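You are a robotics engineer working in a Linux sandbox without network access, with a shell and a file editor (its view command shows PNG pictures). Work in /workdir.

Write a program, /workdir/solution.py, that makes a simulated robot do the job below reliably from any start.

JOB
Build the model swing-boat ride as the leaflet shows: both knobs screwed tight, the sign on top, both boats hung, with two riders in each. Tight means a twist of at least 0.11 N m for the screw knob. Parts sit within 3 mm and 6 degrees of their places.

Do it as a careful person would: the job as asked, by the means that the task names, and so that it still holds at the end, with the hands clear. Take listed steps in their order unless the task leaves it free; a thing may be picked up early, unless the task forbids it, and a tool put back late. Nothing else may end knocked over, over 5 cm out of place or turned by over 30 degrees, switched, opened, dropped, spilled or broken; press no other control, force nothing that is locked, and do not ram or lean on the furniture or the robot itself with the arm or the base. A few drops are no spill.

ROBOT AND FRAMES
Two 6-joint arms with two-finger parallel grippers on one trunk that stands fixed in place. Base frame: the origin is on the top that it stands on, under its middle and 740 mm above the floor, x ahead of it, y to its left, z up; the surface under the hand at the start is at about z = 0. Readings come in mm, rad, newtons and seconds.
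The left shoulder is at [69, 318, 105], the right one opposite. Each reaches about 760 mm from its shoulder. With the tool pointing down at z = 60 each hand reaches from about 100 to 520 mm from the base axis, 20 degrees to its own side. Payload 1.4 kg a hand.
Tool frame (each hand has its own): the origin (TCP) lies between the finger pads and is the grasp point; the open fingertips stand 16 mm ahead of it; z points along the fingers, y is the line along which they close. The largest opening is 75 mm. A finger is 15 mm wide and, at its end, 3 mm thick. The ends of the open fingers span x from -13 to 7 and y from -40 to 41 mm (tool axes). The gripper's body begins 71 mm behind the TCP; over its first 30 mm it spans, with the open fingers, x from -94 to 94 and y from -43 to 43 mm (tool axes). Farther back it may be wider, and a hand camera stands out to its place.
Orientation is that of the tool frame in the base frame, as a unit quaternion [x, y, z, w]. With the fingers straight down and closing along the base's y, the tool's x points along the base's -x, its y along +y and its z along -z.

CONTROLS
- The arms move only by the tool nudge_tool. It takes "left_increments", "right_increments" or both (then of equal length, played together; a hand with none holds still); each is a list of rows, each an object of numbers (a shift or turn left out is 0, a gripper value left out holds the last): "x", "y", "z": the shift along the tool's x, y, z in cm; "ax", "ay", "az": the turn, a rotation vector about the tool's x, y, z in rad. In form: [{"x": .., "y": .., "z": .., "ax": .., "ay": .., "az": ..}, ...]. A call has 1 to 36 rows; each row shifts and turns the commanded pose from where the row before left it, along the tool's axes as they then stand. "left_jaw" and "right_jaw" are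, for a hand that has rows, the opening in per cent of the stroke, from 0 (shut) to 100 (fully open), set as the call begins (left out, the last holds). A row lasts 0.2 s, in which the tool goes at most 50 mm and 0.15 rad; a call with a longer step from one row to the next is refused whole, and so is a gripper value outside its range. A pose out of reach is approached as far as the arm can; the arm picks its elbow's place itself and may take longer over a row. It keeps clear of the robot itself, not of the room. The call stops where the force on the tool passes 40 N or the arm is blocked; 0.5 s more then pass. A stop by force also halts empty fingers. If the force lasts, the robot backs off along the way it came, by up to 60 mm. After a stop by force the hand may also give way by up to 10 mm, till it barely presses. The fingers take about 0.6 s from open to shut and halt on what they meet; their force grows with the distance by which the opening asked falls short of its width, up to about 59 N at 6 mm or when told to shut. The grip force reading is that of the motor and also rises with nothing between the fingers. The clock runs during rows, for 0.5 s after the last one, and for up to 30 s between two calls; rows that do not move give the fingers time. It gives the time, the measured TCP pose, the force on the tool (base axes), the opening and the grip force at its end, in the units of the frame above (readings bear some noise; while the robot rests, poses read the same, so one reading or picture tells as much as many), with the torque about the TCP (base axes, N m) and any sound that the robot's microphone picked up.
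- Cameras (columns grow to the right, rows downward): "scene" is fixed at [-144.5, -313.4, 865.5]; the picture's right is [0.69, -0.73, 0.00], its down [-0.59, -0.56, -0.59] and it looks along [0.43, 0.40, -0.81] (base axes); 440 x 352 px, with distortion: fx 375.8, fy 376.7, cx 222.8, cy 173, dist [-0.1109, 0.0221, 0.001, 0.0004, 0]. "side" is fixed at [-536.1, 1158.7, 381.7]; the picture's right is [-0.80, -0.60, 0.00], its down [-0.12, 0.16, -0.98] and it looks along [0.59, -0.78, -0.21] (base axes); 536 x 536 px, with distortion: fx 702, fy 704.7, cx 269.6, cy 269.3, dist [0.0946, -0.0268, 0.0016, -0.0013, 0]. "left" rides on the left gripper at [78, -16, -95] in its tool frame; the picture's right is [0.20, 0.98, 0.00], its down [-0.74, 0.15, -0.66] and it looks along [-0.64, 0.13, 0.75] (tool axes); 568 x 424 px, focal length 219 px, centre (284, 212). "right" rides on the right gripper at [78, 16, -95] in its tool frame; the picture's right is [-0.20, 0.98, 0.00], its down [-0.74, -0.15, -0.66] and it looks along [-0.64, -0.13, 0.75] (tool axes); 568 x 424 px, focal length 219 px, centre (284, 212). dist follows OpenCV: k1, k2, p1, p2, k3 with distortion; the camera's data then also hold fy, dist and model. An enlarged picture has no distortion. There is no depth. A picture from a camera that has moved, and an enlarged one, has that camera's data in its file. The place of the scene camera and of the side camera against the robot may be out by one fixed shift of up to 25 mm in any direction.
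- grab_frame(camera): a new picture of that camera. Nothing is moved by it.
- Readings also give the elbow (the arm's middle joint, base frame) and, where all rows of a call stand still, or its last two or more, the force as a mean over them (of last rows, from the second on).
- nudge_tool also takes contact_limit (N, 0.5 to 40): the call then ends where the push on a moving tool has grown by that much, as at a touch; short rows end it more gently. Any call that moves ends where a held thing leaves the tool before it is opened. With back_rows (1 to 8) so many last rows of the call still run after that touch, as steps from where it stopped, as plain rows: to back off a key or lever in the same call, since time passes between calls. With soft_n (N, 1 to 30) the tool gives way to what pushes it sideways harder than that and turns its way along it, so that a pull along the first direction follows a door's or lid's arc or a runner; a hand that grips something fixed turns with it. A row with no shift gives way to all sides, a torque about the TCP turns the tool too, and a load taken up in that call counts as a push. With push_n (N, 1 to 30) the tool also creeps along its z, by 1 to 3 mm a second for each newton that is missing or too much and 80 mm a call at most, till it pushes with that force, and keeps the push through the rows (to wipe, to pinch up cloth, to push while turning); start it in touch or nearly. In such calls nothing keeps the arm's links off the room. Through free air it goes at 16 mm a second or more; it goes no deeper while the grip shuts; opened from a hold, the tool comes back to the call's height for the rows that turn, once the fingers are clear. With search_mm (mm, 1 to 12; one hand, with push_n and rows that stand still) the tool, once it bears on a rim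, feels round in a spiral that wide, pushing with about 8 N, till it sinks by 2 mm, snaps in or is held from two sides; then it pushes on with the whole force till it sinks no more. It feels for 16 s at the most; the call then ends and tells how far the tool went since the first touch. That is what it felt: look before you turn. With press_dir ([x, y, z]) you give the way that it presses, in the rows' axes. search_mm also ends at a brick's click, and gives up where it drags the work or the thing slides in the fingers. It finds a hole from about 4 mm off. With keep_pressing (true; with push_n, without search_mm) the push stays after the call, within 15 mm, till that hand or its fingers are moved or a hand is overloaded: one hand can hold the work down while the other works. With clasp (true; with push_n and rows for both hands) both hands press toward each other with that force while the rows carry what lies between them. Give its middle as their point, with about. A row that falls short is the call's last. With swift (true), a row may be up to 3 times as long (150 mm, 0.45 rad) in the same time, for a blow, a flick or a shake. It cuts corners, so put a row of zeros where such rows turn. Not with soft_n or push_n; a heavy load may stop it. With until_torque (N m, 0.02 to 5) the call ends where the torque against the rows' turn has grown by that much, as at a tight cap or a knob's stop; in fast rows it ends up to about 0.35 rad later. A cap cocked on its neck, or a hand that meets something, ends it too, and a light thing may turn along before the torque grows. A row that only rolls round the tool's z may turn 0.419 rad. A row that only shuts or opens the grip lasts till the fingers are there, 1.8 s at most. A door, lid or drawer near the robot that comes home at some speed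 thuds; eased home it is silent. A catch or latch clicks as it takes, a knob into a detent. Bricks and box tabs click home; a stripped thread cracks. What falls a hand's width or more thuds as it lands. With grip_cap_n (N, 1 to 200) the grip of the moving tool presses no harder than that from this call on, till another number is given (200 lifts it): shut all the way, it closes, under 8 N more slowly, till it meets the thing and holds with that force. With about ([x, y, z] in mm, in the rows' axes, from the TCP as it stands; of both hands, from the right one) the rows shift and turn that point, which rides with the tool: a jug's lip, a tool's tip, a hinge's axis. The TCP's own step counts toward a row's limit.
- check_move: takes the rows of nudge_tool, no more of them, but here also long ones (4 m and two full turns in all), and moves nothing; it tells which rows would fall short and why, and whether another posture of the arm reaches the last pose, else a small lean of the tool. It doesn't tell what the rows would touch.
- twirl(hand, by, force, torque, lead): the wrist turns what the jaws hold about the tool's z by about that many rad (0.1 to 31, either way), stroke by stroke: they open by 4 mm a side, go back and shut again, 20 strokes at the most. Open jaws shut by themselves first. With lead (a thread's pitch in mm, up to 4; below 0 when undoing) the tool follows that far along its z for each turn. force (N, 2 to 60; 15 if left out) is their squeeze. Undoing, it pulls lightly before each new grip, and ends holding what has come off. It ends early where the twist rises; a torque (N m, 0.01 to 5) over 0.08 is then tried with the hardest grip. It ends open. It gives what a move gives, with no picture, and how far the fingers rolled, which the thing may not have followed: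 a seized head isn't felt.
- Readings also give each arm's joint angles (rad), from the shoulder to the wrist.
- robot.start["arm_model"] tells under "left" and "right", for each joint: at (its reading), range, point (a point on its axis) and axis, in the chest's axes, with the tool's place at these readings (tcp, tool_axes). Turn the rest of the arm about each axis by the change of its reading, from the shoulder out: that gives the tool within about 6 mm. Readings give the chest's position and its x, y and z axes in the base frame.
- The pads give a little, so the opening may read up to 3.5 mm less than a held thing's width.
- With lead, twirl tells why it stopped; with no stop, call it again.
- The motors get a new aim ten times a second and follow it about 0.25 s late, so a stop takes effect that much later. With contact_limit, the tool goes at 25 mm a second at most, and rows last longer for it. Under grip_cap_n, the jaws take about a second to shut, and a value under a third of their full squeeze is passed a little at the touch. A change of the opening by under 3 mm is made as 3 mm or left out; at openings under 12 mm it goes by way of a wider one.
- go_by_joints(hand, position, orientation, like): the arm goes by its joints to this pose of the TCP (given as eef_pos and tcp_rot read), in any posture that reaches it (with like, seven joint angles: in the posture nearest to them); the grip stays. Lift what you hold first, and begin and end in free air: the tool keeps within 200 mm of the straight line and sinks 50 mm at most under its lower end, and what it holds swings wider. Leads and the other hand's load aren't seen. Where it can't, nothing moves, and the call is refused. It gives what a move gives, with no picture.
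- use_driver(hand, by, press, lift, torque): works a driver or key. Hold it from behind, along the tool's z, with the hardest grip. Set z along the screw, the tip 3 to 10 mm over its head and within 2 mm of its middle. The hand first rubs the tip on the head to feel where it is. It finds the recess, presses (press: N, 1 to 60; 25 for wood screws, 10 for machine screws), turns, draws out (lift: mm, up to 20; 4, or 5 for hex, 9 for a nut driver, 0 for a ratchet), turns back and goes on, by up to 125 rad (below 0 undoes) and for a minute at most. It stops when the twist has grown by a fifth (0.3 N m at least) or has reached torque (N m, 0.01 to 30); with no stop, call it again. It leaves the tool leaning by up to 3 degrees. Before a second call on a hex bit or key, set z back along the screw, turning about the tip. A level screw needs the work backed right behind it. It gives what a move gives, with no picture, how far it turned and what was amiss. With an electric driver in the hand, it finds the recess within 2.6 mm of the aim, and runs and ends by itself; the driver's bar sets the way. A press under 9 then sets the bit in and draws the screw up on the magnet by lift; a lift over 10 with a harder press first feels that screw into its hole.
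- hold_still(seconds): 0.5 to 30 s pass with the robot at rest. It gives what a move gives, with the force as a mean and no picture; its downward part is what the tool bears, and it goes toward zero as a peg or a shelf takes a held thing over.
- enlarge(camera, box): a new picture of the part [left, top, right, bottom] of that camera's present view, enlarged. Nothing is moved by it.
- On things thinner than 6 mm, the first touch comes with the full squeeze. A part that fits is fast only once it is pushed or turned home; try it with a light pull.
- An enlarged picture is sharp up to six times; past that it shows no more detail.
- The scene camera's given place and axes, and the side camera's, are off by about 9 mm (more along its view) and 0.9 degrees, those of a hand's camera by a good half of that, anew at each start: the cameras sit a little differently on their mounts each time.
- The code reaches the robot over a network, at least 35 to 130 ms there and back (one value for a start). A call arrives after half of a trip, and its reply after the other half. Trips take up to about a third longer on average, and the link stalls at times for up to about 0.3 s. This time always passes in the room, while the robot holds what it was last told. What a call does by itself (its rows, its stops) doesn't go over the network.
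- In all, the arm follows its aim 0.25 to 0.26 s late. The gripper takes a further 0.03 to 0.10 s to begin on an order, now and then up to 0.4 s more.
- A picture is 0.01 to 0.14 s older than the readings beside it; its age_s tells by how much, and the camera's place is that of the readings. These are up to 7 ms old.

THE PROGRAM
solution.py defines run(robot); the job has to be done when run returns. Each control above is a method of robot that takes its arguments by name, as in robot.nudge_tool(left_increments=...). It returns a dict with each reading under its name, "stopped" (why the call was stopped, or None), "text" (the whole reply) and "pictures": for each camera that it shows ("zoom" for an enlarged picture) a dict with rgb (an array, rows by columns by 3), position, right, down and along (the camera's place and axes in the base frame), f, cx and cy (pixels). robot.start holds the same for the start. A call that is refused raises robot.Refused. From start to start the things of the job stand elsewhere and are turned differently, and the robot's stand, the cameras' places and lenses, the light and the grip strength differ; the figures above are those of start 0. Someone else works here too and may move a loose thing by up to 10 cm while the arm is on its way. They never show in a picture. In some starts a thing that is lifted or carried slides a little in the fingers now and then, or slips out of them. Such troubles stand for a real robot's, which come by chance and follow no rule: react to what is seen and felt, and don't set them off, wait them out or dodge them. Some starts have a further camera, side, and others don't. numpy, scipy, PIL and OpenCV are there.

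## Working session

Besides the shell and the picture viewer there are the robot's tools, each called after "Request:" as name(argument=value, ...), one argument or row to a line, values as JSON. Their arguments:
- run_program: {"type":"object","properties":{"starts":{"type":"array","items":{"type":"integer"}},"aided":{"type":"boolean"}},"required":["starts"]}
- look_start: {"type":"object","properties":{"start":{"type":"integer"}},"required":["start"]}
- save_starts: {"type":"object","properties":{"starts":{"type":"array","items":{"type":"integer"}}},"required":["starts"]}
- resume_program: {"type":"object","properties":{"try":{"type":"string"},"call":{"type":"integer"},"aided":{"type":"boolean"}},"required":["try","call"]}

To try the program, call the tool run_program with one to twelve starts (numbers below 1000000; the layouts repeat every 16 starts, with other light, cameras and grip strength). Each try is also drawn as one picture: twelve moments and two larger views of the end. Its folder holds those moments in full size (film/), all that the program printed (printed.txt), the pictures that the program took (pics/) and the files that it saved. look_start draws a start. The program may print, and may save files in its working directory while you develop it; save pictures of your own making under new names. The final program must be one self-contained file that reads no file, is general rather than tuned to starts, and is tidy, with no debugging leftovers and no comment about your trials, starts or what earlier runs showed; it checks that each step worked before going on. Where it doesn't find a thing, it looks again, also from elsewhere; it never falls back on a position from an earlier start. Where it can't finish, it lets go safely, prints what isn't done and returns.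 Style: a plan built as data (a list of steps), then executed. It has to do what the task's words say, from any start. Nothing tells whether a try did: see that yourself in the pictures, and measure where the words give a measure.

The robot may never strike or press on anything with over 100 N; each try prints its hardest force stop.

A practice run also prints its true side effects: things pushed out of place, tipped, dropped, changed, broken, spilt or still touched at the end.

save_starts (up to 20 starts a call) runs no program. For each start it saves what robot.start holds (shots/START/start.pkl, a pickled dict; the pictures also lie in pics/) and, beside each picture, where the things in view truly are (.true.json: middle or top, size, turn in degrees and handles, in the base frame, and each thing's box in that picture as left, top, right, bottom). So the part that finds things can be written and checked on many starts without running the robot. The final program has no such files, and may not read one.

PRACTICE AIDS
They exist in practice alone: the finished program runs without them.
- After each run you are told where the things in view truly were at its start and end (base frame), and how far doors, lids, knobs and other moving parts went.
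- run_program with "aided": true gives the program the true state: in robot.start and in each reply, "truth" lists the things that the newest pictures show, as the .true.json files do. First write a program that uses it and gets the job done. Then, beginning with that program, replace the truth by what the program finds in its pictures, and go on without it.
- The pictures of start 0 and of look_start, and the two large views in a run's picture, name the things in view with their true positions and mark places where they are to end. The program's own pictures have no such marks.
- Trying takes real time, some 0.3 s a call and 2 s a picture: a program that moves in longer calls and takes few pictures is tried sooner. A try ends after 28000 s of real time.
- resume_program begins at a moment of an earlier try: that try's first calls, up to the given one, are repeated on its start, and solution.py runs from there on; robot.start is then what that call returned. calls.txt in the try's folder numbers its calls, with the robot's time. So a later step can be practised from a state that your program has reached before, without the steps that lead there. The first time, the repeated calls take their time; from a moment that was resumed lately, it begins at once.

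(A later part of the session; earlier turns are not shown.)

```bash
cd /workdir/dev; ls -la; wc -l p*.py devlib.py x*.py; cat build.sh
```

```text
total 276
drwxr-xr-x 2 agent agent 4096 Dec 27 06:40 .
drwxr-xr-x 8 agent agent 4096 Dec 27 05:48 ..
-rw-r--r-- 1 agent agent 1325 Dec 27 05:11 b1.py
-rwxr-xr-x 1 agent agent  145 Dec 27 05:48 build.sh
-rw-r--r-- 1 agent agent 4457 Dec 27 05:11 bundle.py
-rw-r--r-- 1 agent agent 1844 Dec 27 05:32 c1.py
-rw-r--r-- 1 agent agent  976 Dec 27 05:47 c10.py
-rw-r--r-- 1 agent agent 2405 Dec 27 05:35 c2.py
-rw-r--r-- 1 agent agent  361 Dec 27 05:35 c3.py
-rw-r--r-- 1 agent agent  920 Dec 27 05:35 c4.py
-rw-r--r-- 1 agent agent 2574 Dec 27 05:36 c5.py
-rw-r--r-- 1 agent agent 1022 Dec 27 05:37 c6.py
-rw-r--r-- 1 agent agent  829 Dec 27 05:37 c7.py
-rw-r--r-- 1 agent agent  575 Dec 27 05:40 c8.py
-rw-r--r-- 1 agent agent 1160 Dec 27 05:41 c9.py
-rw-r--r-- 1 agent agent 3973 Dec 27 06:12 devlib.py
-rw-r--r-- 1 agent agent  960 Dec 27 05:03 e1.py
-rw-r--r-- 1 agent agent 1952 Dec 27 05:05 e2.py
-rw-r--r-- 1 agent agent  769 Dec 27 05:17 e3.py
-rw-r--r-- 1 agent agent 2383 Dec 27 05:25 e4.py
-rw-r--r-- 1 agent agent 1134 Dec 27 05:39 e5.py
-rw-r--r-- 1 agent agent 3255 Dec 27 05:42 f1.py
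-rw-r--r-- 1 agent agent 1281 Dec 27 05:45 f2.py
-rw-r--r-- 1 agent agent  290 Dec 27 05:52 g.py
-rw-r--r-- 1 agent agent 1317 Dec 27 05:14 g1.py
-rw-r--r-- 1 agent agent  999 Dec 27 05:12 k1.py
-rw-r--r-- 1 agent agent 1324 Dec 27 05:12 k2.py
-rw-r--r-- 1 agent agent 1372 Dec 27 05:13 k3.py
-rw-r--r-- 1 agent agent 1808 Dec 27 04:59 kin.py
-rw-r--r-- 1 agent agent  396 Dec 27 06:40 ld.py
-rw-r--r-- 1 agent agent 1094 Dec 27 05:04 lp.py
-rw-r--r-- 1 agent agent  849 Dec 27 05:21 m1.py
-rw-r--r-- 1 agent agent 1449 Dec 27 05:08 meas.py
-rw-r--r-- 1 agent agent 2188 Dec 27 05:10 meas2.py
-rw-r--r-- 1 agent agent  640 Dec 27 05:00 mont.py
-rw-r--r-- 1 agent agent 1294 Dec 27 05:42 off.py
-rw-r--r-- 1 agent agent  200 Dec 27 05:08 p0_head.py
-rw-r--r-- 1 agent agent 6551 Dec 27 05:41 p1_geom.py
-rw-r--r-- 1 agent agent 7104 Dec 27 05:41 p2_vision.py
-rw-r--r-- 1 agent agent 4315 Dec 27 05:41 p3_kin.py
-rw-r--r-- 1 agent agent 3982 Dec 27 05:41 p4_parts.py
-rw-r--r-- 1 agent agent 6539 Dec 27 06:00 p5_track.py
-rw-r--r-- 1 agent agent 6140 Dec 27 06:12 p6_arm.py
-rw-r--r-- 1 agent agent 6922 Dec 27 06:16 p7_plan.py
-rw-r--r-- 1 agent agent 4517 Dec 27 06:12 p8_act.py
-rw-r--r-- 1 agent agent 4857 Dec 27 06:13 p9_steps.py
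-rw-r--r-- 1 agent agent 2822 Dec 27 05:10 shapes_dev.py
-rw-r--r-- 1 agent agent  388 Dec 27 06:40 t1.py
-rw-r--r-- 1 agent agent 1108 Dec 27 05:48 x1.py
-rw-r--r-- 1 agent agent  742 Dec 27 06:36 x10.py
-rw-r--r-- 1 agent agent 1780 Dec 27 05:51 x2.py
-rw-r--r-- 1 agent agent  728 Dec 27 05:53 x3.py
-rw-r--r-- 1 agent agent  906 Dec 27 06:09 x4.py
-rw-r--r-- 1 agent agent 1309 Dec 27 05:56 x5.py
-rw-r--r-- 1 agent agent 2620 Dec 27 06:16 x6.py
-rw-r--r-- 1 agent agent 2113 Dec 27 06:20 x7.py
-rw-r--r-- 1 agent agent 1791 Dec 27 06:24 x8.py
-rw-r--r-- 1 agent agent 1845 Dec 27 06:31 x9.py
-rw-r--r-- 1 agent agent 2073 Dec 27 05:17 xj.py
-rw-r--r-- 1 agent agent 2480 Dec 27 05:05 xlib.py
    9 p0_head.py
  163 p1_geom.py
  134 p2_vision.py
   83 p3_kin.py
   68 p4_parts.py
  125 p5_track.py
  124 p6_arm.py
  138 p7_plan.py
   93 p8_act.py
   92 p9_steps.py
   65 devlib.py
   13 x1.py
   11 x10.py
   25 x2.py
   10 x3.py
   13 x4.py
   19 x5.py
   34 x6.py
   33 x7.py
   26 x8.py
   31 x9.py
   34 xj.py
   48 xlib.py
 1391 total
#!/bin/bash
# build.sh TAIL  : dev build
cd /workdir/dev; cat p[0-9]*_*.py devlib.py "$@" > ../solution.py; python3 -m py_compile ../solution.py
```

```bash
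cd /workdir/dev; cat p0_head.py p1_geom.py p2_vision.py p3_kin.py
```

```text
"""Builds the model swing-boat ride in the order of its leaflet."""
import itertools

import cv2
import numpy as np
from scipy.spatial import ConvexHull
from scipy.spatial.transform import Rotation


# ---------------------------------------------------------------- geometry

X, Y, Z = np.eye(3)


def unit(v):
    return v / np.maximum(np.linalg.norm(v, axis=-1, keepdims=True), 1e-12)


def turn(vector):
    """Rotation matrix of a rotation vector (rad)."""
    return cv2.Rodrigues(np.asarray(vector, float))[0]


def turn_of(matrix):
    """Rotation vector (rad) of a rotation matrix."""
    return Rotation.from_matrix(matrix[:3, :3]).as_rotvec()


def pose(position=(0, 0, 0), rotation=None):
    T = np.eye(4)
    T[:3, 3] = position
    if rotation is not None:
        T[:3, :3] = rotation
    return T


def shift(x=0.0, y=0.0, z=0.0):
    return pose((x, y, z))


def spin(axis, degrees):
    return pose(rotation=turn(axis * np.radians(degrees)))


def inverse(T):
    return pose(-T[:3, :3].T @ T[:3, 3], T[:3, :3].T)


def apply(T, points):
    return np.asarray(points, float) @ T[:3, :3].T + T[:3, 3]


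def small(step):
    """Pose of six numbers: a shift (mm) and a rotation vector (rad)."""
    return pose(step[:3], turn(step[3:]))


def gap(A, B):
    """Shift and rotation vector, in the common frame's axes, that take pose A to pose B."""
    return np.r_[B[:3, 3] - A[:3, 3], turn_of(B[:3, :3] @ A[:3, :3].T)]


def between(A, B, part):
    step = gap(A, B) * part
    return pose(A[:3, 3] + step[:3], turn(step[3:]) @ A[:3, :3])


def heading(T):
    return np.degrees(np.arctan2(T[1, 0], T[0, 0]))


def lean(T):
    return np.degrees(np.arccos(np.clip(T[2, 2], -1, 1)))


class Solid:
    """A convex piece of one colour."""

    def __init__(self, points, colour):
        points = np.asarray(points, float)
        hull = ConvexHull(points)
        _, first, face = np.unique(hull.equations.round(5) + 0.0, axis=0, return_index=True, return_inverse=True)
        self.planes, self.colour = hull.equations[first], colour
        self.corners = points[hull.vertices]
        self.middle = (self.corners.min(0) + self.corners.max(0)) / 2
        self.radius = np.linalg.norm(self.corners - self.middle, axis=1).max()
        face = face.ravel()
        self.edges = [(points[a], points[b], self.planes[face[i], :3], self.planes[face[j], :3])
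                      for i, corners in enumerate(hull.simplices)
                      for k, j in enumerate(hull.neighbors[i]) if i < j and face[i] != face[j]
                      for a, b in [np.delete(corners, k)]]

    def depth(self, points):
        """How far outside (above 0) or inside (below 0) the points lie."""
        return (points @ self.planes[:, :3].T + self.planes[:, 3]).max(1)

    def hit(self, origin, rays):
        """Distance along each unit ray to the piece, inf where it misses."""
        found = np.full(len(rays), np.inf)
        to_middle = self.middle - origin
        near = np.flatnonzero(to_middle @ to_middle - np.maximum(rays @ to_middle, 0) ** 2 < self.radius ** 2)
        if len(near):
            slope = rays[near] @ self.planes[:, :3].T
            reach = -(self.planes[:, :3] @ origin + self.planes[:, 3]) / np.where(abs(slope) < 1e-9, 1e-9, slope)
            enter = np.where(slope < -1e-9, reach, 0).max(1)
            leave = np.where(slope < -1e-9, np.inf, reach).min(1)
            found[near] = np.where(enter < leave, enter, np.inf)
        return found


def box(x, y, z, colour):
    return Solid([(a, b, c) for a in x for b in y for c in z], colour)


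def slab(outline, axis, half, colour):
    """An outline (across, up), thickened along the x (0) or y (1) axis."""
    return Solid([(s, a, up) if axis == 0 else (a, s, up) for a, up in outline for s in (-half, half)], colour)


def circle(radius, count=24):
    angle = (np.arange(count) + 0.5) * 2 * np.pi / count
    return radius * (1 + (np.pi / count) ** 2 / 3) * np.c_[np.cos(angle), np.sin(angle)]


def lathe(profile, colour, axis=2, count=24):
    """A turned piece from (radius, height) pairs, round the z (2) or x (0) axis."""
    return Solid([(a, b, h) if axis == 2 else (h, a, b) for r, h in profile for a, b in circle(r, count)], colour)


def oblong(half_x, half_y):
    return np.array([(-half_x, -half_y), (half_x, -half_y), (half_x, half_y), (-half_x, half_y)], float)


class Shape:
    """A thing's solids and the rims of its holes, with points spread along all their edges."""

    def __init__(self, solids, rims=(), spacing=1.5):
        self.solids = solids
        rows = []
        for index, solid in enumerate(solids):
            rows += [(a, b, m, n, index, False) for a, b, m, n in solid.edges]
        for index, outline, height in rims:
            loop = np.c_[outline, np.full(len(outline), height)]
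            rows += [(a, b, Z, unit(np.cross(Z, b - a)), index, True) for a, b in zip(loop, np.roll(loop, -1, 0))]
        counts = [max(1, round(np.linalg.norm(row[1] - row[0]) / spacing)) for row in rows]
        start, end, first, second, owner, rim = (np.repeat(np.array(column), counts, axis=0) for column in zip(*rows))
        points = start + (end - start) * np.concatenate([(np.arange(n) + 0.5) / n for n in counts])[:, None]
        free = np.all([solid.depth(points) > -0.2 for solid in solids], axis=0)
        self.points, self.tangents = points[free], unit(end - start)[free]
        self.first, self.second, self.owner, self.rim = first[free], second[free], owner[free], rim[free]
        self.corners = np.vstack([solid.corners for solid in solids])
        self.low, self.high = self.corners.min(0), self.corners.max(0)
        self.middle = (self.low + self.high) / 2
        self.radius = np.linalg.norm(self.corners - self.middle, axis=1).max()
        self.planes = np.vstack([solid.planes for solid in solids])
        self.firsts = np.cumsum([0] + [len(solid.planes) for solid in solids[:-1]])
        probes = np.vstack([self.corners, self.points])
        self.probes = probes[np.unique(probes // 2.5, axis=0, return_index=True)[1]]

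    def distance(self, points, cap):
        """How far the nearest of the points is from the shape, up to the cap; below 0 inside."""
        near = points[np.all((points > self.low - cap) & (points < self.high + cap), axis=1)]
        if not len(near):
            return cap
        return min(cap, np.maximum.reduceat(near @ self.planes[:, :3].T + self.planes[:, 3], self.firsts, axis=1).min())


def apart(first, A, second, B, cap):
    """Distance between two shapes at the poses A and B, up to the cap."""
    T = inverse(A) @ B
    cap = first.distance(apply(T, second.probes), cap)
    return second.distance(apply(inverse(T), first.probes), cap) if cap > 0 else cap


# ---------------------------------------------------------------- seeing

# Colour: hue range (degrees), saturation range and brightness range.
COLOURS = {
    "green": ((95, 175), (0.2, 2), (0.08, 2)),
    "red": ((-20, 11), (0.36, 2), (0.15, 2)),
    "yellow": ((38, 68), (0.33, 2), (0.35, 2)),
    "orange": ((8, 31), (0.62, 2), (0.4, 2)),
    "blue": ((-155, -110), (0.3, 2), (0.12, 2)),
    "wood": ((16, 40), (0.27, 0.75), (0.15, 2)),
    "white": ((-999, 999), (-1, 0.22), (0.5, 2)),
    "dark": ((-999, 999), (-1, 2), (-1, 0.36)),
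    "finger": ((-999, 999), (-1, 0.3), (-1, 0.55)),
}
SOFTNESS = (5.0, 0.12, 0.15)


def likeness(rgb, colour):
    """How well (0 to 1) pixels, as floats from 0 to 1, match a named colour."""
    hsv = cv2.cvtColor(rgb, cv2.COLOR_RGB2HSV)
    hsv[..., 0] = (hsv[..., 0] + 180) % 360 - 180
    match = 1.0
    for k, (low, high) in enumerate(COLOURS[colour]):
        match = match * np.clip(0.5 + np.minimum(hsv[..., k] - low, high - hsv[..., k]) / SOFTNESS[k], 0, 1)
    return match


def camera_pose(data):
    return pose(data["position"], Rotation.from_matrix(np.c_[data["right"], data["down"], data["along"]]).as_matrix())


class Picture:
    """An undistorted picture; points are given in the camera's frame (right, down, along)."""

    def __init__(self, data):
        self.rgb = data["rgb"].astype(np.float32) / 255
        self.f, self.centre = data["f"], np.array([data["cx"], data["cy"]]) - 0.5
        self.size = np.array(self.rgb.shape[1::-1])

    def project(self, points):
        return points[..., :2] / np.maximum(points[..., 2:], 1e-3) * self.f + self.centre

    def rays(self, pixels):
        return unit(np.c_[(pixels - self.centre) / self.f, np.ones(len(pixels))])

    def holds(self, pixels, margin=0):
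        return np.all((pixels >= margin) & (pixels <= self.size - 1 - margin), axis=-1)

    def sample(self, pixels):
        pixels = pixels.astype(np.float32)
        return cv2.remap(self.rgb, pixels[..., 0], pixels[..., 1], cv2.INTER_LINEAR, borderMode=cv2.BORDER_REPLICATE)


def cast(rays, scene):
    """Distance to, and colour of, what each ray from the camera meets first; scene lists (shape, pose)."""
    nearest, colour = np.full(len(rays), np.inf), np.full(len(rays), "", dtype="U8")
    for shape, T in scene:
        middle = apply(T, shape.middle)
        near = np.flatnonzero(middle @ middle - np.maximum(rays @ middle, 0) ** 2 < shape.radius ** 2)
        if len(near):
            origin, local = inverse(T)[:3, 3], rays[near] @ T[:3, :3]
            for solid in shape.solids:
                distance = solid.hit(origin, local)
                first = distance < nearest[near]
                nearest[near[first]], colour[near[first]] = distance[first], solid.colour
    return nearest, colour


def outline(picture, shape, T, scene, most=220):
    """Edge points of a shape that should show in the picture: indices, and outward normals in it."""
    view = shape.points - inverse(T)[:3, 3]
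    facing = np.sum(view * shape.first, 1), np.sum(view * shape.second, 1)
    index = np.flatnonzero(np.where(shape.rim, facing[0] < -0.15 * np.linalg.norm(view, axis=1),
                                    facing[0] * facing[1] < 0))
    points = apply(T, shape.points[index])
    pixels = picture.project(points)
    keep = (points[:, 2] > 15) & picture.holds(pixels, 4)
    keep &= np.array([solid.colour in COLOURS for solid in shape.solids])[shape.owner[index]]
    index, points, pixels = index[keep], points[keep], pixels[keep]
    if not len(index):
        return index, pixels
    ahead = picture.project(points + 0.1 * shape.tangents[index] @ T[:3, :3].T) - pixels
    normals = unit(ahead[:, ::-1] * [1, -1])
    outward = np.where(shape.rim[index, None], shape.second[index], shape.first[index] + shape.second[index])
    middles = apply(T, np.array([solid.middle for solid in shape.solids])[shape.owner[index]])
    inner = np.where(shape.rim[index, None], points - 0.1 * outward @ T[:3, :3].T, points + 0.01 * (middles - points))
    normals *= np.where(np.sum((picture.project(inner) - pixels) * normals, 1) > 0, -1, 1)[:, None]
    cell = np.c_[pixels // 2.5, np.round(normals)].astype(int)
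    pick = np.sort(np.unique(cell, axis=0, return_index=True)[1])
    pick = pick[np.linspace(0, len(pick) - 1, min(len(pick), 2 * most)).astype(int)]
    index, points, pixels, normals = index[pick], points[pick], pixels[pick], normals[pick]

    distance = np.linalg.norm(points, axis=1)
    own = np.array([solid.colour for solid in shape.solids])[shape.owner[index]]
    depth, colour = cast(picture.rays(np.vstack([pixels - 1.5 * normals, pixels + 2.5 * normals])), scene)
    (inside, outside), (near, far) = colour.reshape(2, -1), depth.reshape(2, -1)
    slack = np.where(shape.rim[index], 3 + 20 * distance / picture.f, 0)
    keep = (inside == own) & (cast(unit(points), scene)[0] > distance - 1.5)
    keep &= np.where(shape.rim[index], (outside == own) & (np.minimum(near, far) > distance - slack),
                     (outside != own) & (far > distance - 6))
    pick = np.flatnonzero(keep)
    pick = pick[np.linspace(0, len(pick) - 1, min(len(pick), most)).astype(int)]
    return index[pick], normals[pick]


def find_edges(picture, pixels, normals, colours, rims, reach):
    """Searches along each normal for the thing's edge: offsets (px) and how clear each edge is (0 to 1)."""
    band = 3
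    offsets = np.arange(-reach - band - 1, reach + band + 2)
    line = pixels[:, None] + offsets[None, :, None] * normals[:, None]
    across = (normals[:, ::-1] * [1, -1])[:, None]
    rgb = sum(picture.sample(line + side * across) for side in (-1, 0, 1)) / np.float32(3)
    level = np.zeros(rgb.shape[:2])
    for colour in set(colours):
        level[colours == colour] = likeness(rgb[colours == colour], colour)
    total, light = np.cumsum(level, 1), np.cumsum(rgb[..., 1] + 0.02, 1)
    at = np.arange(band + 1, len(offsets) - band - 1)
    within, beyond = (total[:, at - 1] - total[:, at - band - 1]) / band, (total[:, at + band] - total[:, at]) / band
    brightening = (light[:, at + band] - light[:, at]) / (light[:, at - 1] - light[:, at - band - 1])
    step = np.where(rims[:, None], np.clip(3 - 3 * brightening, 0, 1) * within, within - beyond)
    step = np.where((colours == "finger")[:, None], np.clip(3 - 3 / brightening, 0, 1) * within, step)
    slope = np.zeros(rgb.shape[:2])
    slope[:, 1:-1] = np.linalg.norm(rgb[:, 2:] - rgb[:, :-2], axis=2)
    clear = np.maximum(step, 0) * np.clip(slope[:, at] / 0.15, 0, 1)
    clear *= picture.holds(line[:, at], 2)
    score = clear * (1 + slope[:, at]) * np.exp(-0.5 * (offsets[at] / (reach + 1)) ** 2)
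    rows, best = np.arange(len(pixels)), score.argmax(1)
    around = at[best, None] + np.arange(-1, 2)
    peak = np.take_along_axis(around, slope[rows[:, None], around].argmax(1)[:, None], 1)[:, 0]
    before, top, after = (slope[rows, peak + k] for k in (-1, 0, 1))
    fine = np.clip(0.5 * (after - before) / np.maximum(2 * top - before - after, 1e-3), -0.7, 0.7)
    return offsets[peak] + fine, clear[rows, best]


# ---------------------------------------------------------------- the arms' kinematics

JOINTS = [0, 1, 3, 4, 5, 6]
DOWN = np.diag([-1.0, 1.0, -1.0, 1.0])


def tool_pose(position, azimuth, tilt):
    """Fingers closing level, leaning from straight down toward the azimuth by the tilt (degrees)."""
    return pose(position) @ spin(Z, azimuth) @ spin(Y, -tilt) @ DOWN


def wrap(angle):
    return (angle + np.pi) % (2 * np.pi) - np.pi


class Kinematics:
    """One arm as its motors read it: a turning base, three parallel hinges and a two-joint wrist."""

    def __init__(self, model, chest):
        self.at = np.array(model["at"])[JOINTS]
        self.low, self.high = np.array(model["range"])[JOINTS].T
        self.points = np.array(model["point"])[JOINTS] + chest
        self.axes = unit(np.array(model["axis"])[JOINTS])
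        self.tool = pose(np.add(model["tcp"], chest), Rotation.from_matrix(np.transpose(model["tool_axes"])).as_matrix())
        self.crosses = np.cross(self.axes[:, None], -np.eye(3))
        along = np.linalg.lstsq(np.c_[self.axes[4], -self.axes[5]], self.points[5] - self.points[4], rcond=None)[0]
        wrist = self.points[4] + along[0] * self.axes[4]
        self.wrist = apply(inverse(self.tool), wrist)
        self.roll_axis, self.bend_axis = self.axes[5] @ self.tool[:3, :3], self.axes[4] @ self.tool[:3, :3]
        out = np.cross(self.axes[1], Z)
        self.azimuth = np.arctan2(out[1], out[0])
        flat = lambda v: v @ out + 1j * v[..., 2]
        chain = flat(np.vstack([self.points[1:4], wrist]) - self.points[0])
        self.shoulder, self.links = chain[0], np.diff(chain)
        self.bend_way = np.sign(np.cross(self.axes[4], self.axes[5]) @ self.axes[1])
        self.roll_way = flat(self.axes[5])
        self.bend = np.arcsin(self.axes[5] @ self.axes[1])
        self.bend_flat = flat(self.axes[4])

    def forward(self, q):
        """The tool's pose, and each joint's axis and point."""
        angle = (q - self.at)[:, None, None]
        turns = np.eye(3) + np.sin(angle) * self.crosses + (1 - np.cos(angle)) * self.crosses @ self.crosses
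        R, t, axes, points = np.eye(3), np.zeros(3), np.zeros((6, 3)), np.zeros((6, 3))
        for j in range(6):
            axes[j], points[j] = R @ self.axes[j], R @ self.points[j] + t
            R = R @ turns[j]
            t = points[j] - R @ self.points[j]
        return pose(t, R) @ self.tool, axes, points

    def jacobian(self, q, point=None, on_tool=(0, 0, 0)):
        """Shift of a point riding on the tool, and the tool's turn, for each joint's turn."""
        T, axes, points = self.forward(q)
        return np.vstack([np.cross(axes, (apply(T, on_tool) if point is None else point) - points).T, axes.T])

    def solve(self, T):
        """Joint angles for a tool pose, elbow up; None where the arm is too short."""
        wrist = apply(T, self.wrist) - self.points[0]
        azimuth = np.arctan2(wrist[1], wrist[0])
        out = np.array([np.cos(azimuth), np.sin(azimuth), 0])
        side, roll_axis = np.cross(Z, out), T[:3, :3] @ self.roll_axis
        pitch = (roll_axis @ out + 1j * roll_axis[2]) / self.roll_way
        pitch /= abs(pitch) + 1e-12
        span = wrist @ out + 1j * wrist[2] - pitch * self.links[2] - self.shoulder
        upper, fore = abs(self.links[:2])
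        cosine = (abs(span) ** 2 + upper ** 2 - fore ** 2) / (2 * abs(span) * upper)
        if abs(cosine) > 1:
            return None
        elbow = upper * span / abs(span) * np.exp(1j * np.arccos(cosine))
        hinges = np.diff(np.r_[0, -np.angle([elbow / self.links[0], (span - elbow) / self.links[1], pitch])])
        bend_axis = (pitch * self.bend_flat).real * out + (pitch * self.bend_flat).imag * Z
        carried = T[:3, :3] @ self.bend_axis
        change = np.r_[(azimuth - self.azimuth) * self.axes[0, 2], hinges,
                       (np.arcsin(np.clip(roll_axis @ side, -1, 1)) - self.bend) * self.bend_way,
                       np.arctan2(np.cross(bend_axis, carried) @ roll_axis, bend_axis @ carried)]
        middle = (self.low + self.high) / 2
        return middle + wrap(self.at + change - middle)

    def room(self, q):
        """How far (rad) the joints are from their ends."""
        return -1.0 if q is None else float(np.minimum(q - self.low, self.high - q).min())
```

```bash
cd /workdir/dev; cat p4_parts.py p5_track.py
```

```text
# ---------------------------------------------------------------- the kit and the gripper (mm)

BASE_TOP, BOARD_TOP = 22.0, 20.0
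SLOT_X, TENON_DEPTH = 100.0, 14.0
SHOULDER, STUD_TOP, BEAM_HALF = 135.0, 156.0, 6.0
TAB_DEPTH, HANGER_X, PIVOT = 11.0, 50.0, 110.0
DECK, SEAT_Y, SEAT_DEPTH = 21.8, 29.0, 15.0
SIDES = (-1, 1)


def mirrored(half_outline):
    return [(side * a, up) for side in SIDES for a, up in half_outline]


def kit_shapes():
    frame = [slab(mirrored([(56.3, 0), (52, 11.8)]), 0, 5.8, "red"),
             slab(mirrored([(14.3, 112), (11.8, SHOULDER)]), 0, 5.8, "red"),
             box((-5.8, 5.8), (-30, 30), (-TENON_DEPTH, 0), "tenon"),
             box((-3.7, 3.7), (-26, 26), (56.3, 64), "yellow"),
             lathe([(3, SHOULDER), (3, STUD_TOP - 1), (2, STUD_TOP)], "brass", count=12)]
    frame += [slab([(s * 52, 11.8), (s * 40.5, 11.8), (s * 2.8, 112), (s * 14.3, 112)], 0, 5.8, "red") for s in SIDES]
    beam = [box((-20, 20), (-9, 9), (-BEAM_HALF, BEAM_HALF), "yellow")]
    beam += [box((s * 88.2, s * 112), (-11, 11), (-BEAM_HALF, BEAM_HALF), "yellow") for s in SIDES]
    beam += [lathe([(5, s * 20), (5, s * 88.2)], "yellow", 0) for s in SIDES]
    beam += [lathe([(7.8, s * x - 0.9), (7.8, s * x + 0.9)], "green", 0) for s in SIDES for x in (41.2, 59.2)]
    boat = [slab(mirrored([(28.2, 0), (43.9, 9), (49.1, DECK)]), 0, 14.8, "orange")]
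    boat += [slab([(s * 43, DECK), (s * 49.1, DECK), (s * 51.8, 28.5)], 0, 14.8, "orange") for s in SIDES]
    boat += [slab(piece, 0, 3.8, "white") for piece in (
        [(-3, DECK), (3, DECK), (3, 48.7), (-3, 51.2)], [(3, 48.7), (-3, 51.2), (12, 71), (18.2, 69)],
        [(12, 71), (18.2, 69), (18.2, 103.5), (12, 103.5)],
        [(18.2, 103.5), (12, 103.5), (0, 117.2), (0, 135.4), (12.1, 131.4)],
        [(-17.9, 103.5), (-11, 103.5), (0, 117.2), (0, 135.4), (-12.1, 131.4)])]
    knob = [lathe([(12.9, 6.7), (13.1, 11.4), (13.1, 20.3), (10.1, 24.8)], "blue"),
            lathe([(10.1, 24.8), (5.5, 27.4), (1, 28.4)], "yellow"), lathe([(9, 0), (9, 6.7)], "brass")]
    rider = [lathe([(8.8, 0), (8.8, 19.4), (3.6, 23.5)], "blue"), lathe([(4, 23.5), (7, 28), (7, 33)], "skin"),
             lathe([(7.5, 33), (7.5, 36), (4, 38.5), (1, 39)], "dark")]
    sign = [slab(mirrored([(34, 0), (34, 26), (17.9, 32.9)]) + [(0, 36)], 1, 3, "white"),
            box((-12, 12), (-3, 3), (-TAB_DEPTH, 0), "tenon")]
    return {
        "board": Shape([box((-120, 120), (-140, 140), (0, BOARD_TOP), "wood")]),
        "base": Shape([box((-125, 125), (-65, 65), (0, BASE_TOP), "green")],
                      [(0, oblong(6.35, 30.5) + [s * SLOT_X, 0], BASE_TOP) for s in SIDES]),
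        "frame": Shape(frame),
        "beam": Shape(beam, [(0, oblong(12.6, 3.6), BEAM_HALF)]
                      + [(k + 1, circle(3.7, 16) + [s * SLOT_X, 0], BEAM_HALF) for k, s in enumerate(SIDES)]),
        "boat": Shape(boat, [(0, circle(9.5) + [0, s * SEAT_Y], DECK) for s in SIDES]),
        "knob": Shape(knob), "rider": Shape(rider), "sign": Shape(sign),
    }


def finger_shape(side):
    """One finger, its pad at y = 0. A cut gives z, then x, inner y and outer y at its two edges."""
    cuts = [(15.8, -3.9, 0, 2, 6.1, 0, 2.7), (12, -8.4, 0, 4.4, 6.4, -0.2, 3.5), (-10.6, -28.2, 0.7, 6.1, 6.4, 0.6, 7.4),
            (-23.7, -42, 1.6, 10.1, 6.7, 1.4, 12.4), (-46.6, -77.4, 5, 14, 6.8, 2.7, 21.9), (-62, -94, 5, 20, 7, 3, 27)]
    rings = [[(x, side * y, cut[0]) for x, *ys in (cut[1:4], cut[4:]) for y in ys] for cut in cuts]
    return Shape([Solid(a + b, "finger" if a[0][2] > -40 else "steel") for a, b in zip(rings, rings[1:])], spacing=2)


def palm_shape():
    motor = Solid([(x - 44.5, y, z) for x, y in circle(33, 12) for z in (-87, -200)], "steel")
    return Shape([box((-94, 8), (-45, 45), (-90, -60), "steel"), motor,
                  box((-20, 65), (-25, 25), (-134, -112), "steel")], spacing=8)


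def camera_shape():
    return Shape([box((-20, 20), (-20, 20), (-34, -1), "steel")], spacing=8)


# ---------------------------------------------------------------- what the robot believes

def adjoint(T):
    """Takes a small shift and turn in T's own axes to the same motion in the outer frame."""
    A = np.zeros((6, 6))
    A[:3, :3] = A[3:, 3:] = T[:3, :3]
    A[:3, 3:] = np.cross(T[:3, 3], T[:3, :3].T).T
    return A


def spread(x=0.0, y=0.0, z=0.0, about_x=0.0, about_y=0.0, about_z=0.0):
    """Standard deviations of a pose, given in mm and degrees."""
    return np.r_[x, y, z, np.radians([about_x, about_y, about_z])]


class Body:
    """Something that rides on a parent (or the table); its pose's error is six entries of the world's state."""

    def __init__(self, world, kind, shape, parent, local, doubt):
        self.world, self.kind, self.shape, self.parent, self.local = world, kind, shape, parent, local
        self.slots = world.grow(doubt)
        world.bodies.append(self)

    @property
    def pose(self):
        own = self.local @ small(self.world.state[self.slots])
        return own if self.parent is None else self.parent.pose @ own

    def motions(self):
        """How each entry of the state moves this body."""
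        G = np.zeros((6, len(self.world.state))) if self.parent is None else self.parent.motions()
        G[:, self.slots] += adjoint(self.pose)
        return G

    def loosen(self, doubt, frame=None):
        """Adds doubt, given in the axes of a frame (the body's own if left out)."""
        A = np.diag(doubt) if frame is None else adjoint(inverse(self.pose) @ frame) * doubt
        self.world.doubt[self.slots, self.slots] += A @ A.T

    def put(self, parent, T, doubt, frame=None):
        """From now on the body rides on this parent; it stands at T."""
        self.parent, self.local = parent, T if parent is None else inverse(parent.pose) @ T
        self.world.doubt[self.slots, :] = self.world.doubt[:, self.slots] = 0
        self.loosen(doubt, frame)

    def rides_on(self, other):
        return self is other or (self.parent is not None and self.parent.rides_on(other))


class World:
    """Poses of all things and the errors of both arms, kept in one Kalman filter."""

    def __init__(self):
        self.state, self.doubt, self.bodies = np.zeros(0), np.zeros((0, 0)), []

    def grow(self, doubt):
        slots = slice(len(self.state), len(self.state) + len(doubt))
        self.state, self.doubt = np.r_[self.state, np.zeros(len(doubt))], np.pad(self.doubt, (0, len(doubt)))
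        self.doubt[slots, slots] = np.diag(np.square(doubt))
        return slots

    def scene(self, camera):
        view = inverse(camera)
        return [(body.shape, view @ body.pose) for body in self.bodies if body.shape]

    def levers(self, picture, camera, body, index, normals):
        """Edge points in the picture, and how far each moves along its normal for a small motion of the body."""
        C, points = camera.pose, apply(body.pose, body.shape.points[index])
        seen = apply(inverse(C), points)
        push = np.c_[normals, -np.sum(normals * seen[:, :2], 1) / seen[:, 2]] * picture.f / seen[:, 2:] @ C[:3, :3].T
        return picture.project(seen), np.c_[push, np.cross(points, push)], picture.f / seen[:, 2]

    def fit(self, camera, pictures, bodies):
        """Moves the state till the bodies' outlines lie on the pictures' edges; gives the new doubt and each body's match."""
        prior, doubt, match = self.state.copy(), self.doubt, {}
        reaches, outlines = {}, {}
        for stage in range(7):
            scene, C = self.scene(camera.pose), inverse(camera.pose)
            sightings, last = [], stage > 0
            for picture, body in itertools.product(pictures, bodies):
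                key = picture, body
                if reaches.get(key, np.inf) > 7:
                    outlines[key] = outline(picture, body.shape, C @ body.pose, scene)
                index, normals = outlines[key]
                if len(index) < 8:
                    reaches[key] = 8 if stage < 2 else 0
                    continue
                G = body.motions() - camera.motions()
                pixels, levers, scale = self.levers(picture, camera, body, index, normals)
                wander = np.sqrt(np.percentile(np.sum(levers @ (G @ doubt @ G.T) * levers, 1), 80))
                reach = int(np.clip(max(3 * wander + 1, 0.4 * reaches.get(key, 0)), 3, 45))
                reaches[key], last = reach, last and reach <= max(4, 0.8 * scale.mean())
                if reach > 1.2 * body.shape.radius * scale.mean():
                    continue
                colours = np.array([solid.colour for solid in body.shape.solids])[body.shape.owner[index]]
                offsets, clear = find_edges(picture, pixels, normals, colours, body.shape.rim[index], reach)
                noise = np.hypot(max(0.4, reach / 7), 0.2 * scale)
                weight = clear * (clear > 0.25) * min(1, 30 / len(index)) / noise ** 2
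                sightings.append((picture, body, index, normals, pixels + offsets[:, None] * normals, weight, noise, clear))
            for _ in range(3):
                information, pull, match = np.zeros_like(doubt), np.zeros_like(prior), {}
                for picture, body, index, normals, edges, weight, noise, clear in sightings:
                    G = body.motions() - camera.motions()
                    pixels, levers, scale = self.levers(picture, camera, body, index, normals)
                    miss = np.sum((edges - pixels) * normals, 1)
                    trust = weight / (1 + (miss / (2 * noise)) ** 2)
                    swelling = trust / (trust.sum() + 1 / (0.3 ** 2 + (0.2 * scale.mean()) ** 2))
                    weighted = (levers - swelling @ levers).T * trust
                    information += G.T @ (weighted @ levers) @ G
                    pull += G.T @ (weighted @ miss)
                    close = (clear > 0.25) & (abs(miss) < np.maximum(1.2, 0.7 * scale))
                    match[body] = np.add(match.get(body, (0, 0)), (close.sum(), len(close)))
                doubt = np.linalg.solve(np.eye(len(prior)) + self.doubt @ information, self.doubt)
                self.state = prior + doubt @ (pull + information @ (self.state - prior))
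            if last:
                break
        return (doubt + doubt.T) / 2, {body: good / count for body, (good, count) in match.items()}

    def absorb(self, doubt):
        self.doubt = doubt
        for body in self.bodies:
            body.local = body.local @ small(self.state[body.slots])
            self.state[body.slots] = 0
```

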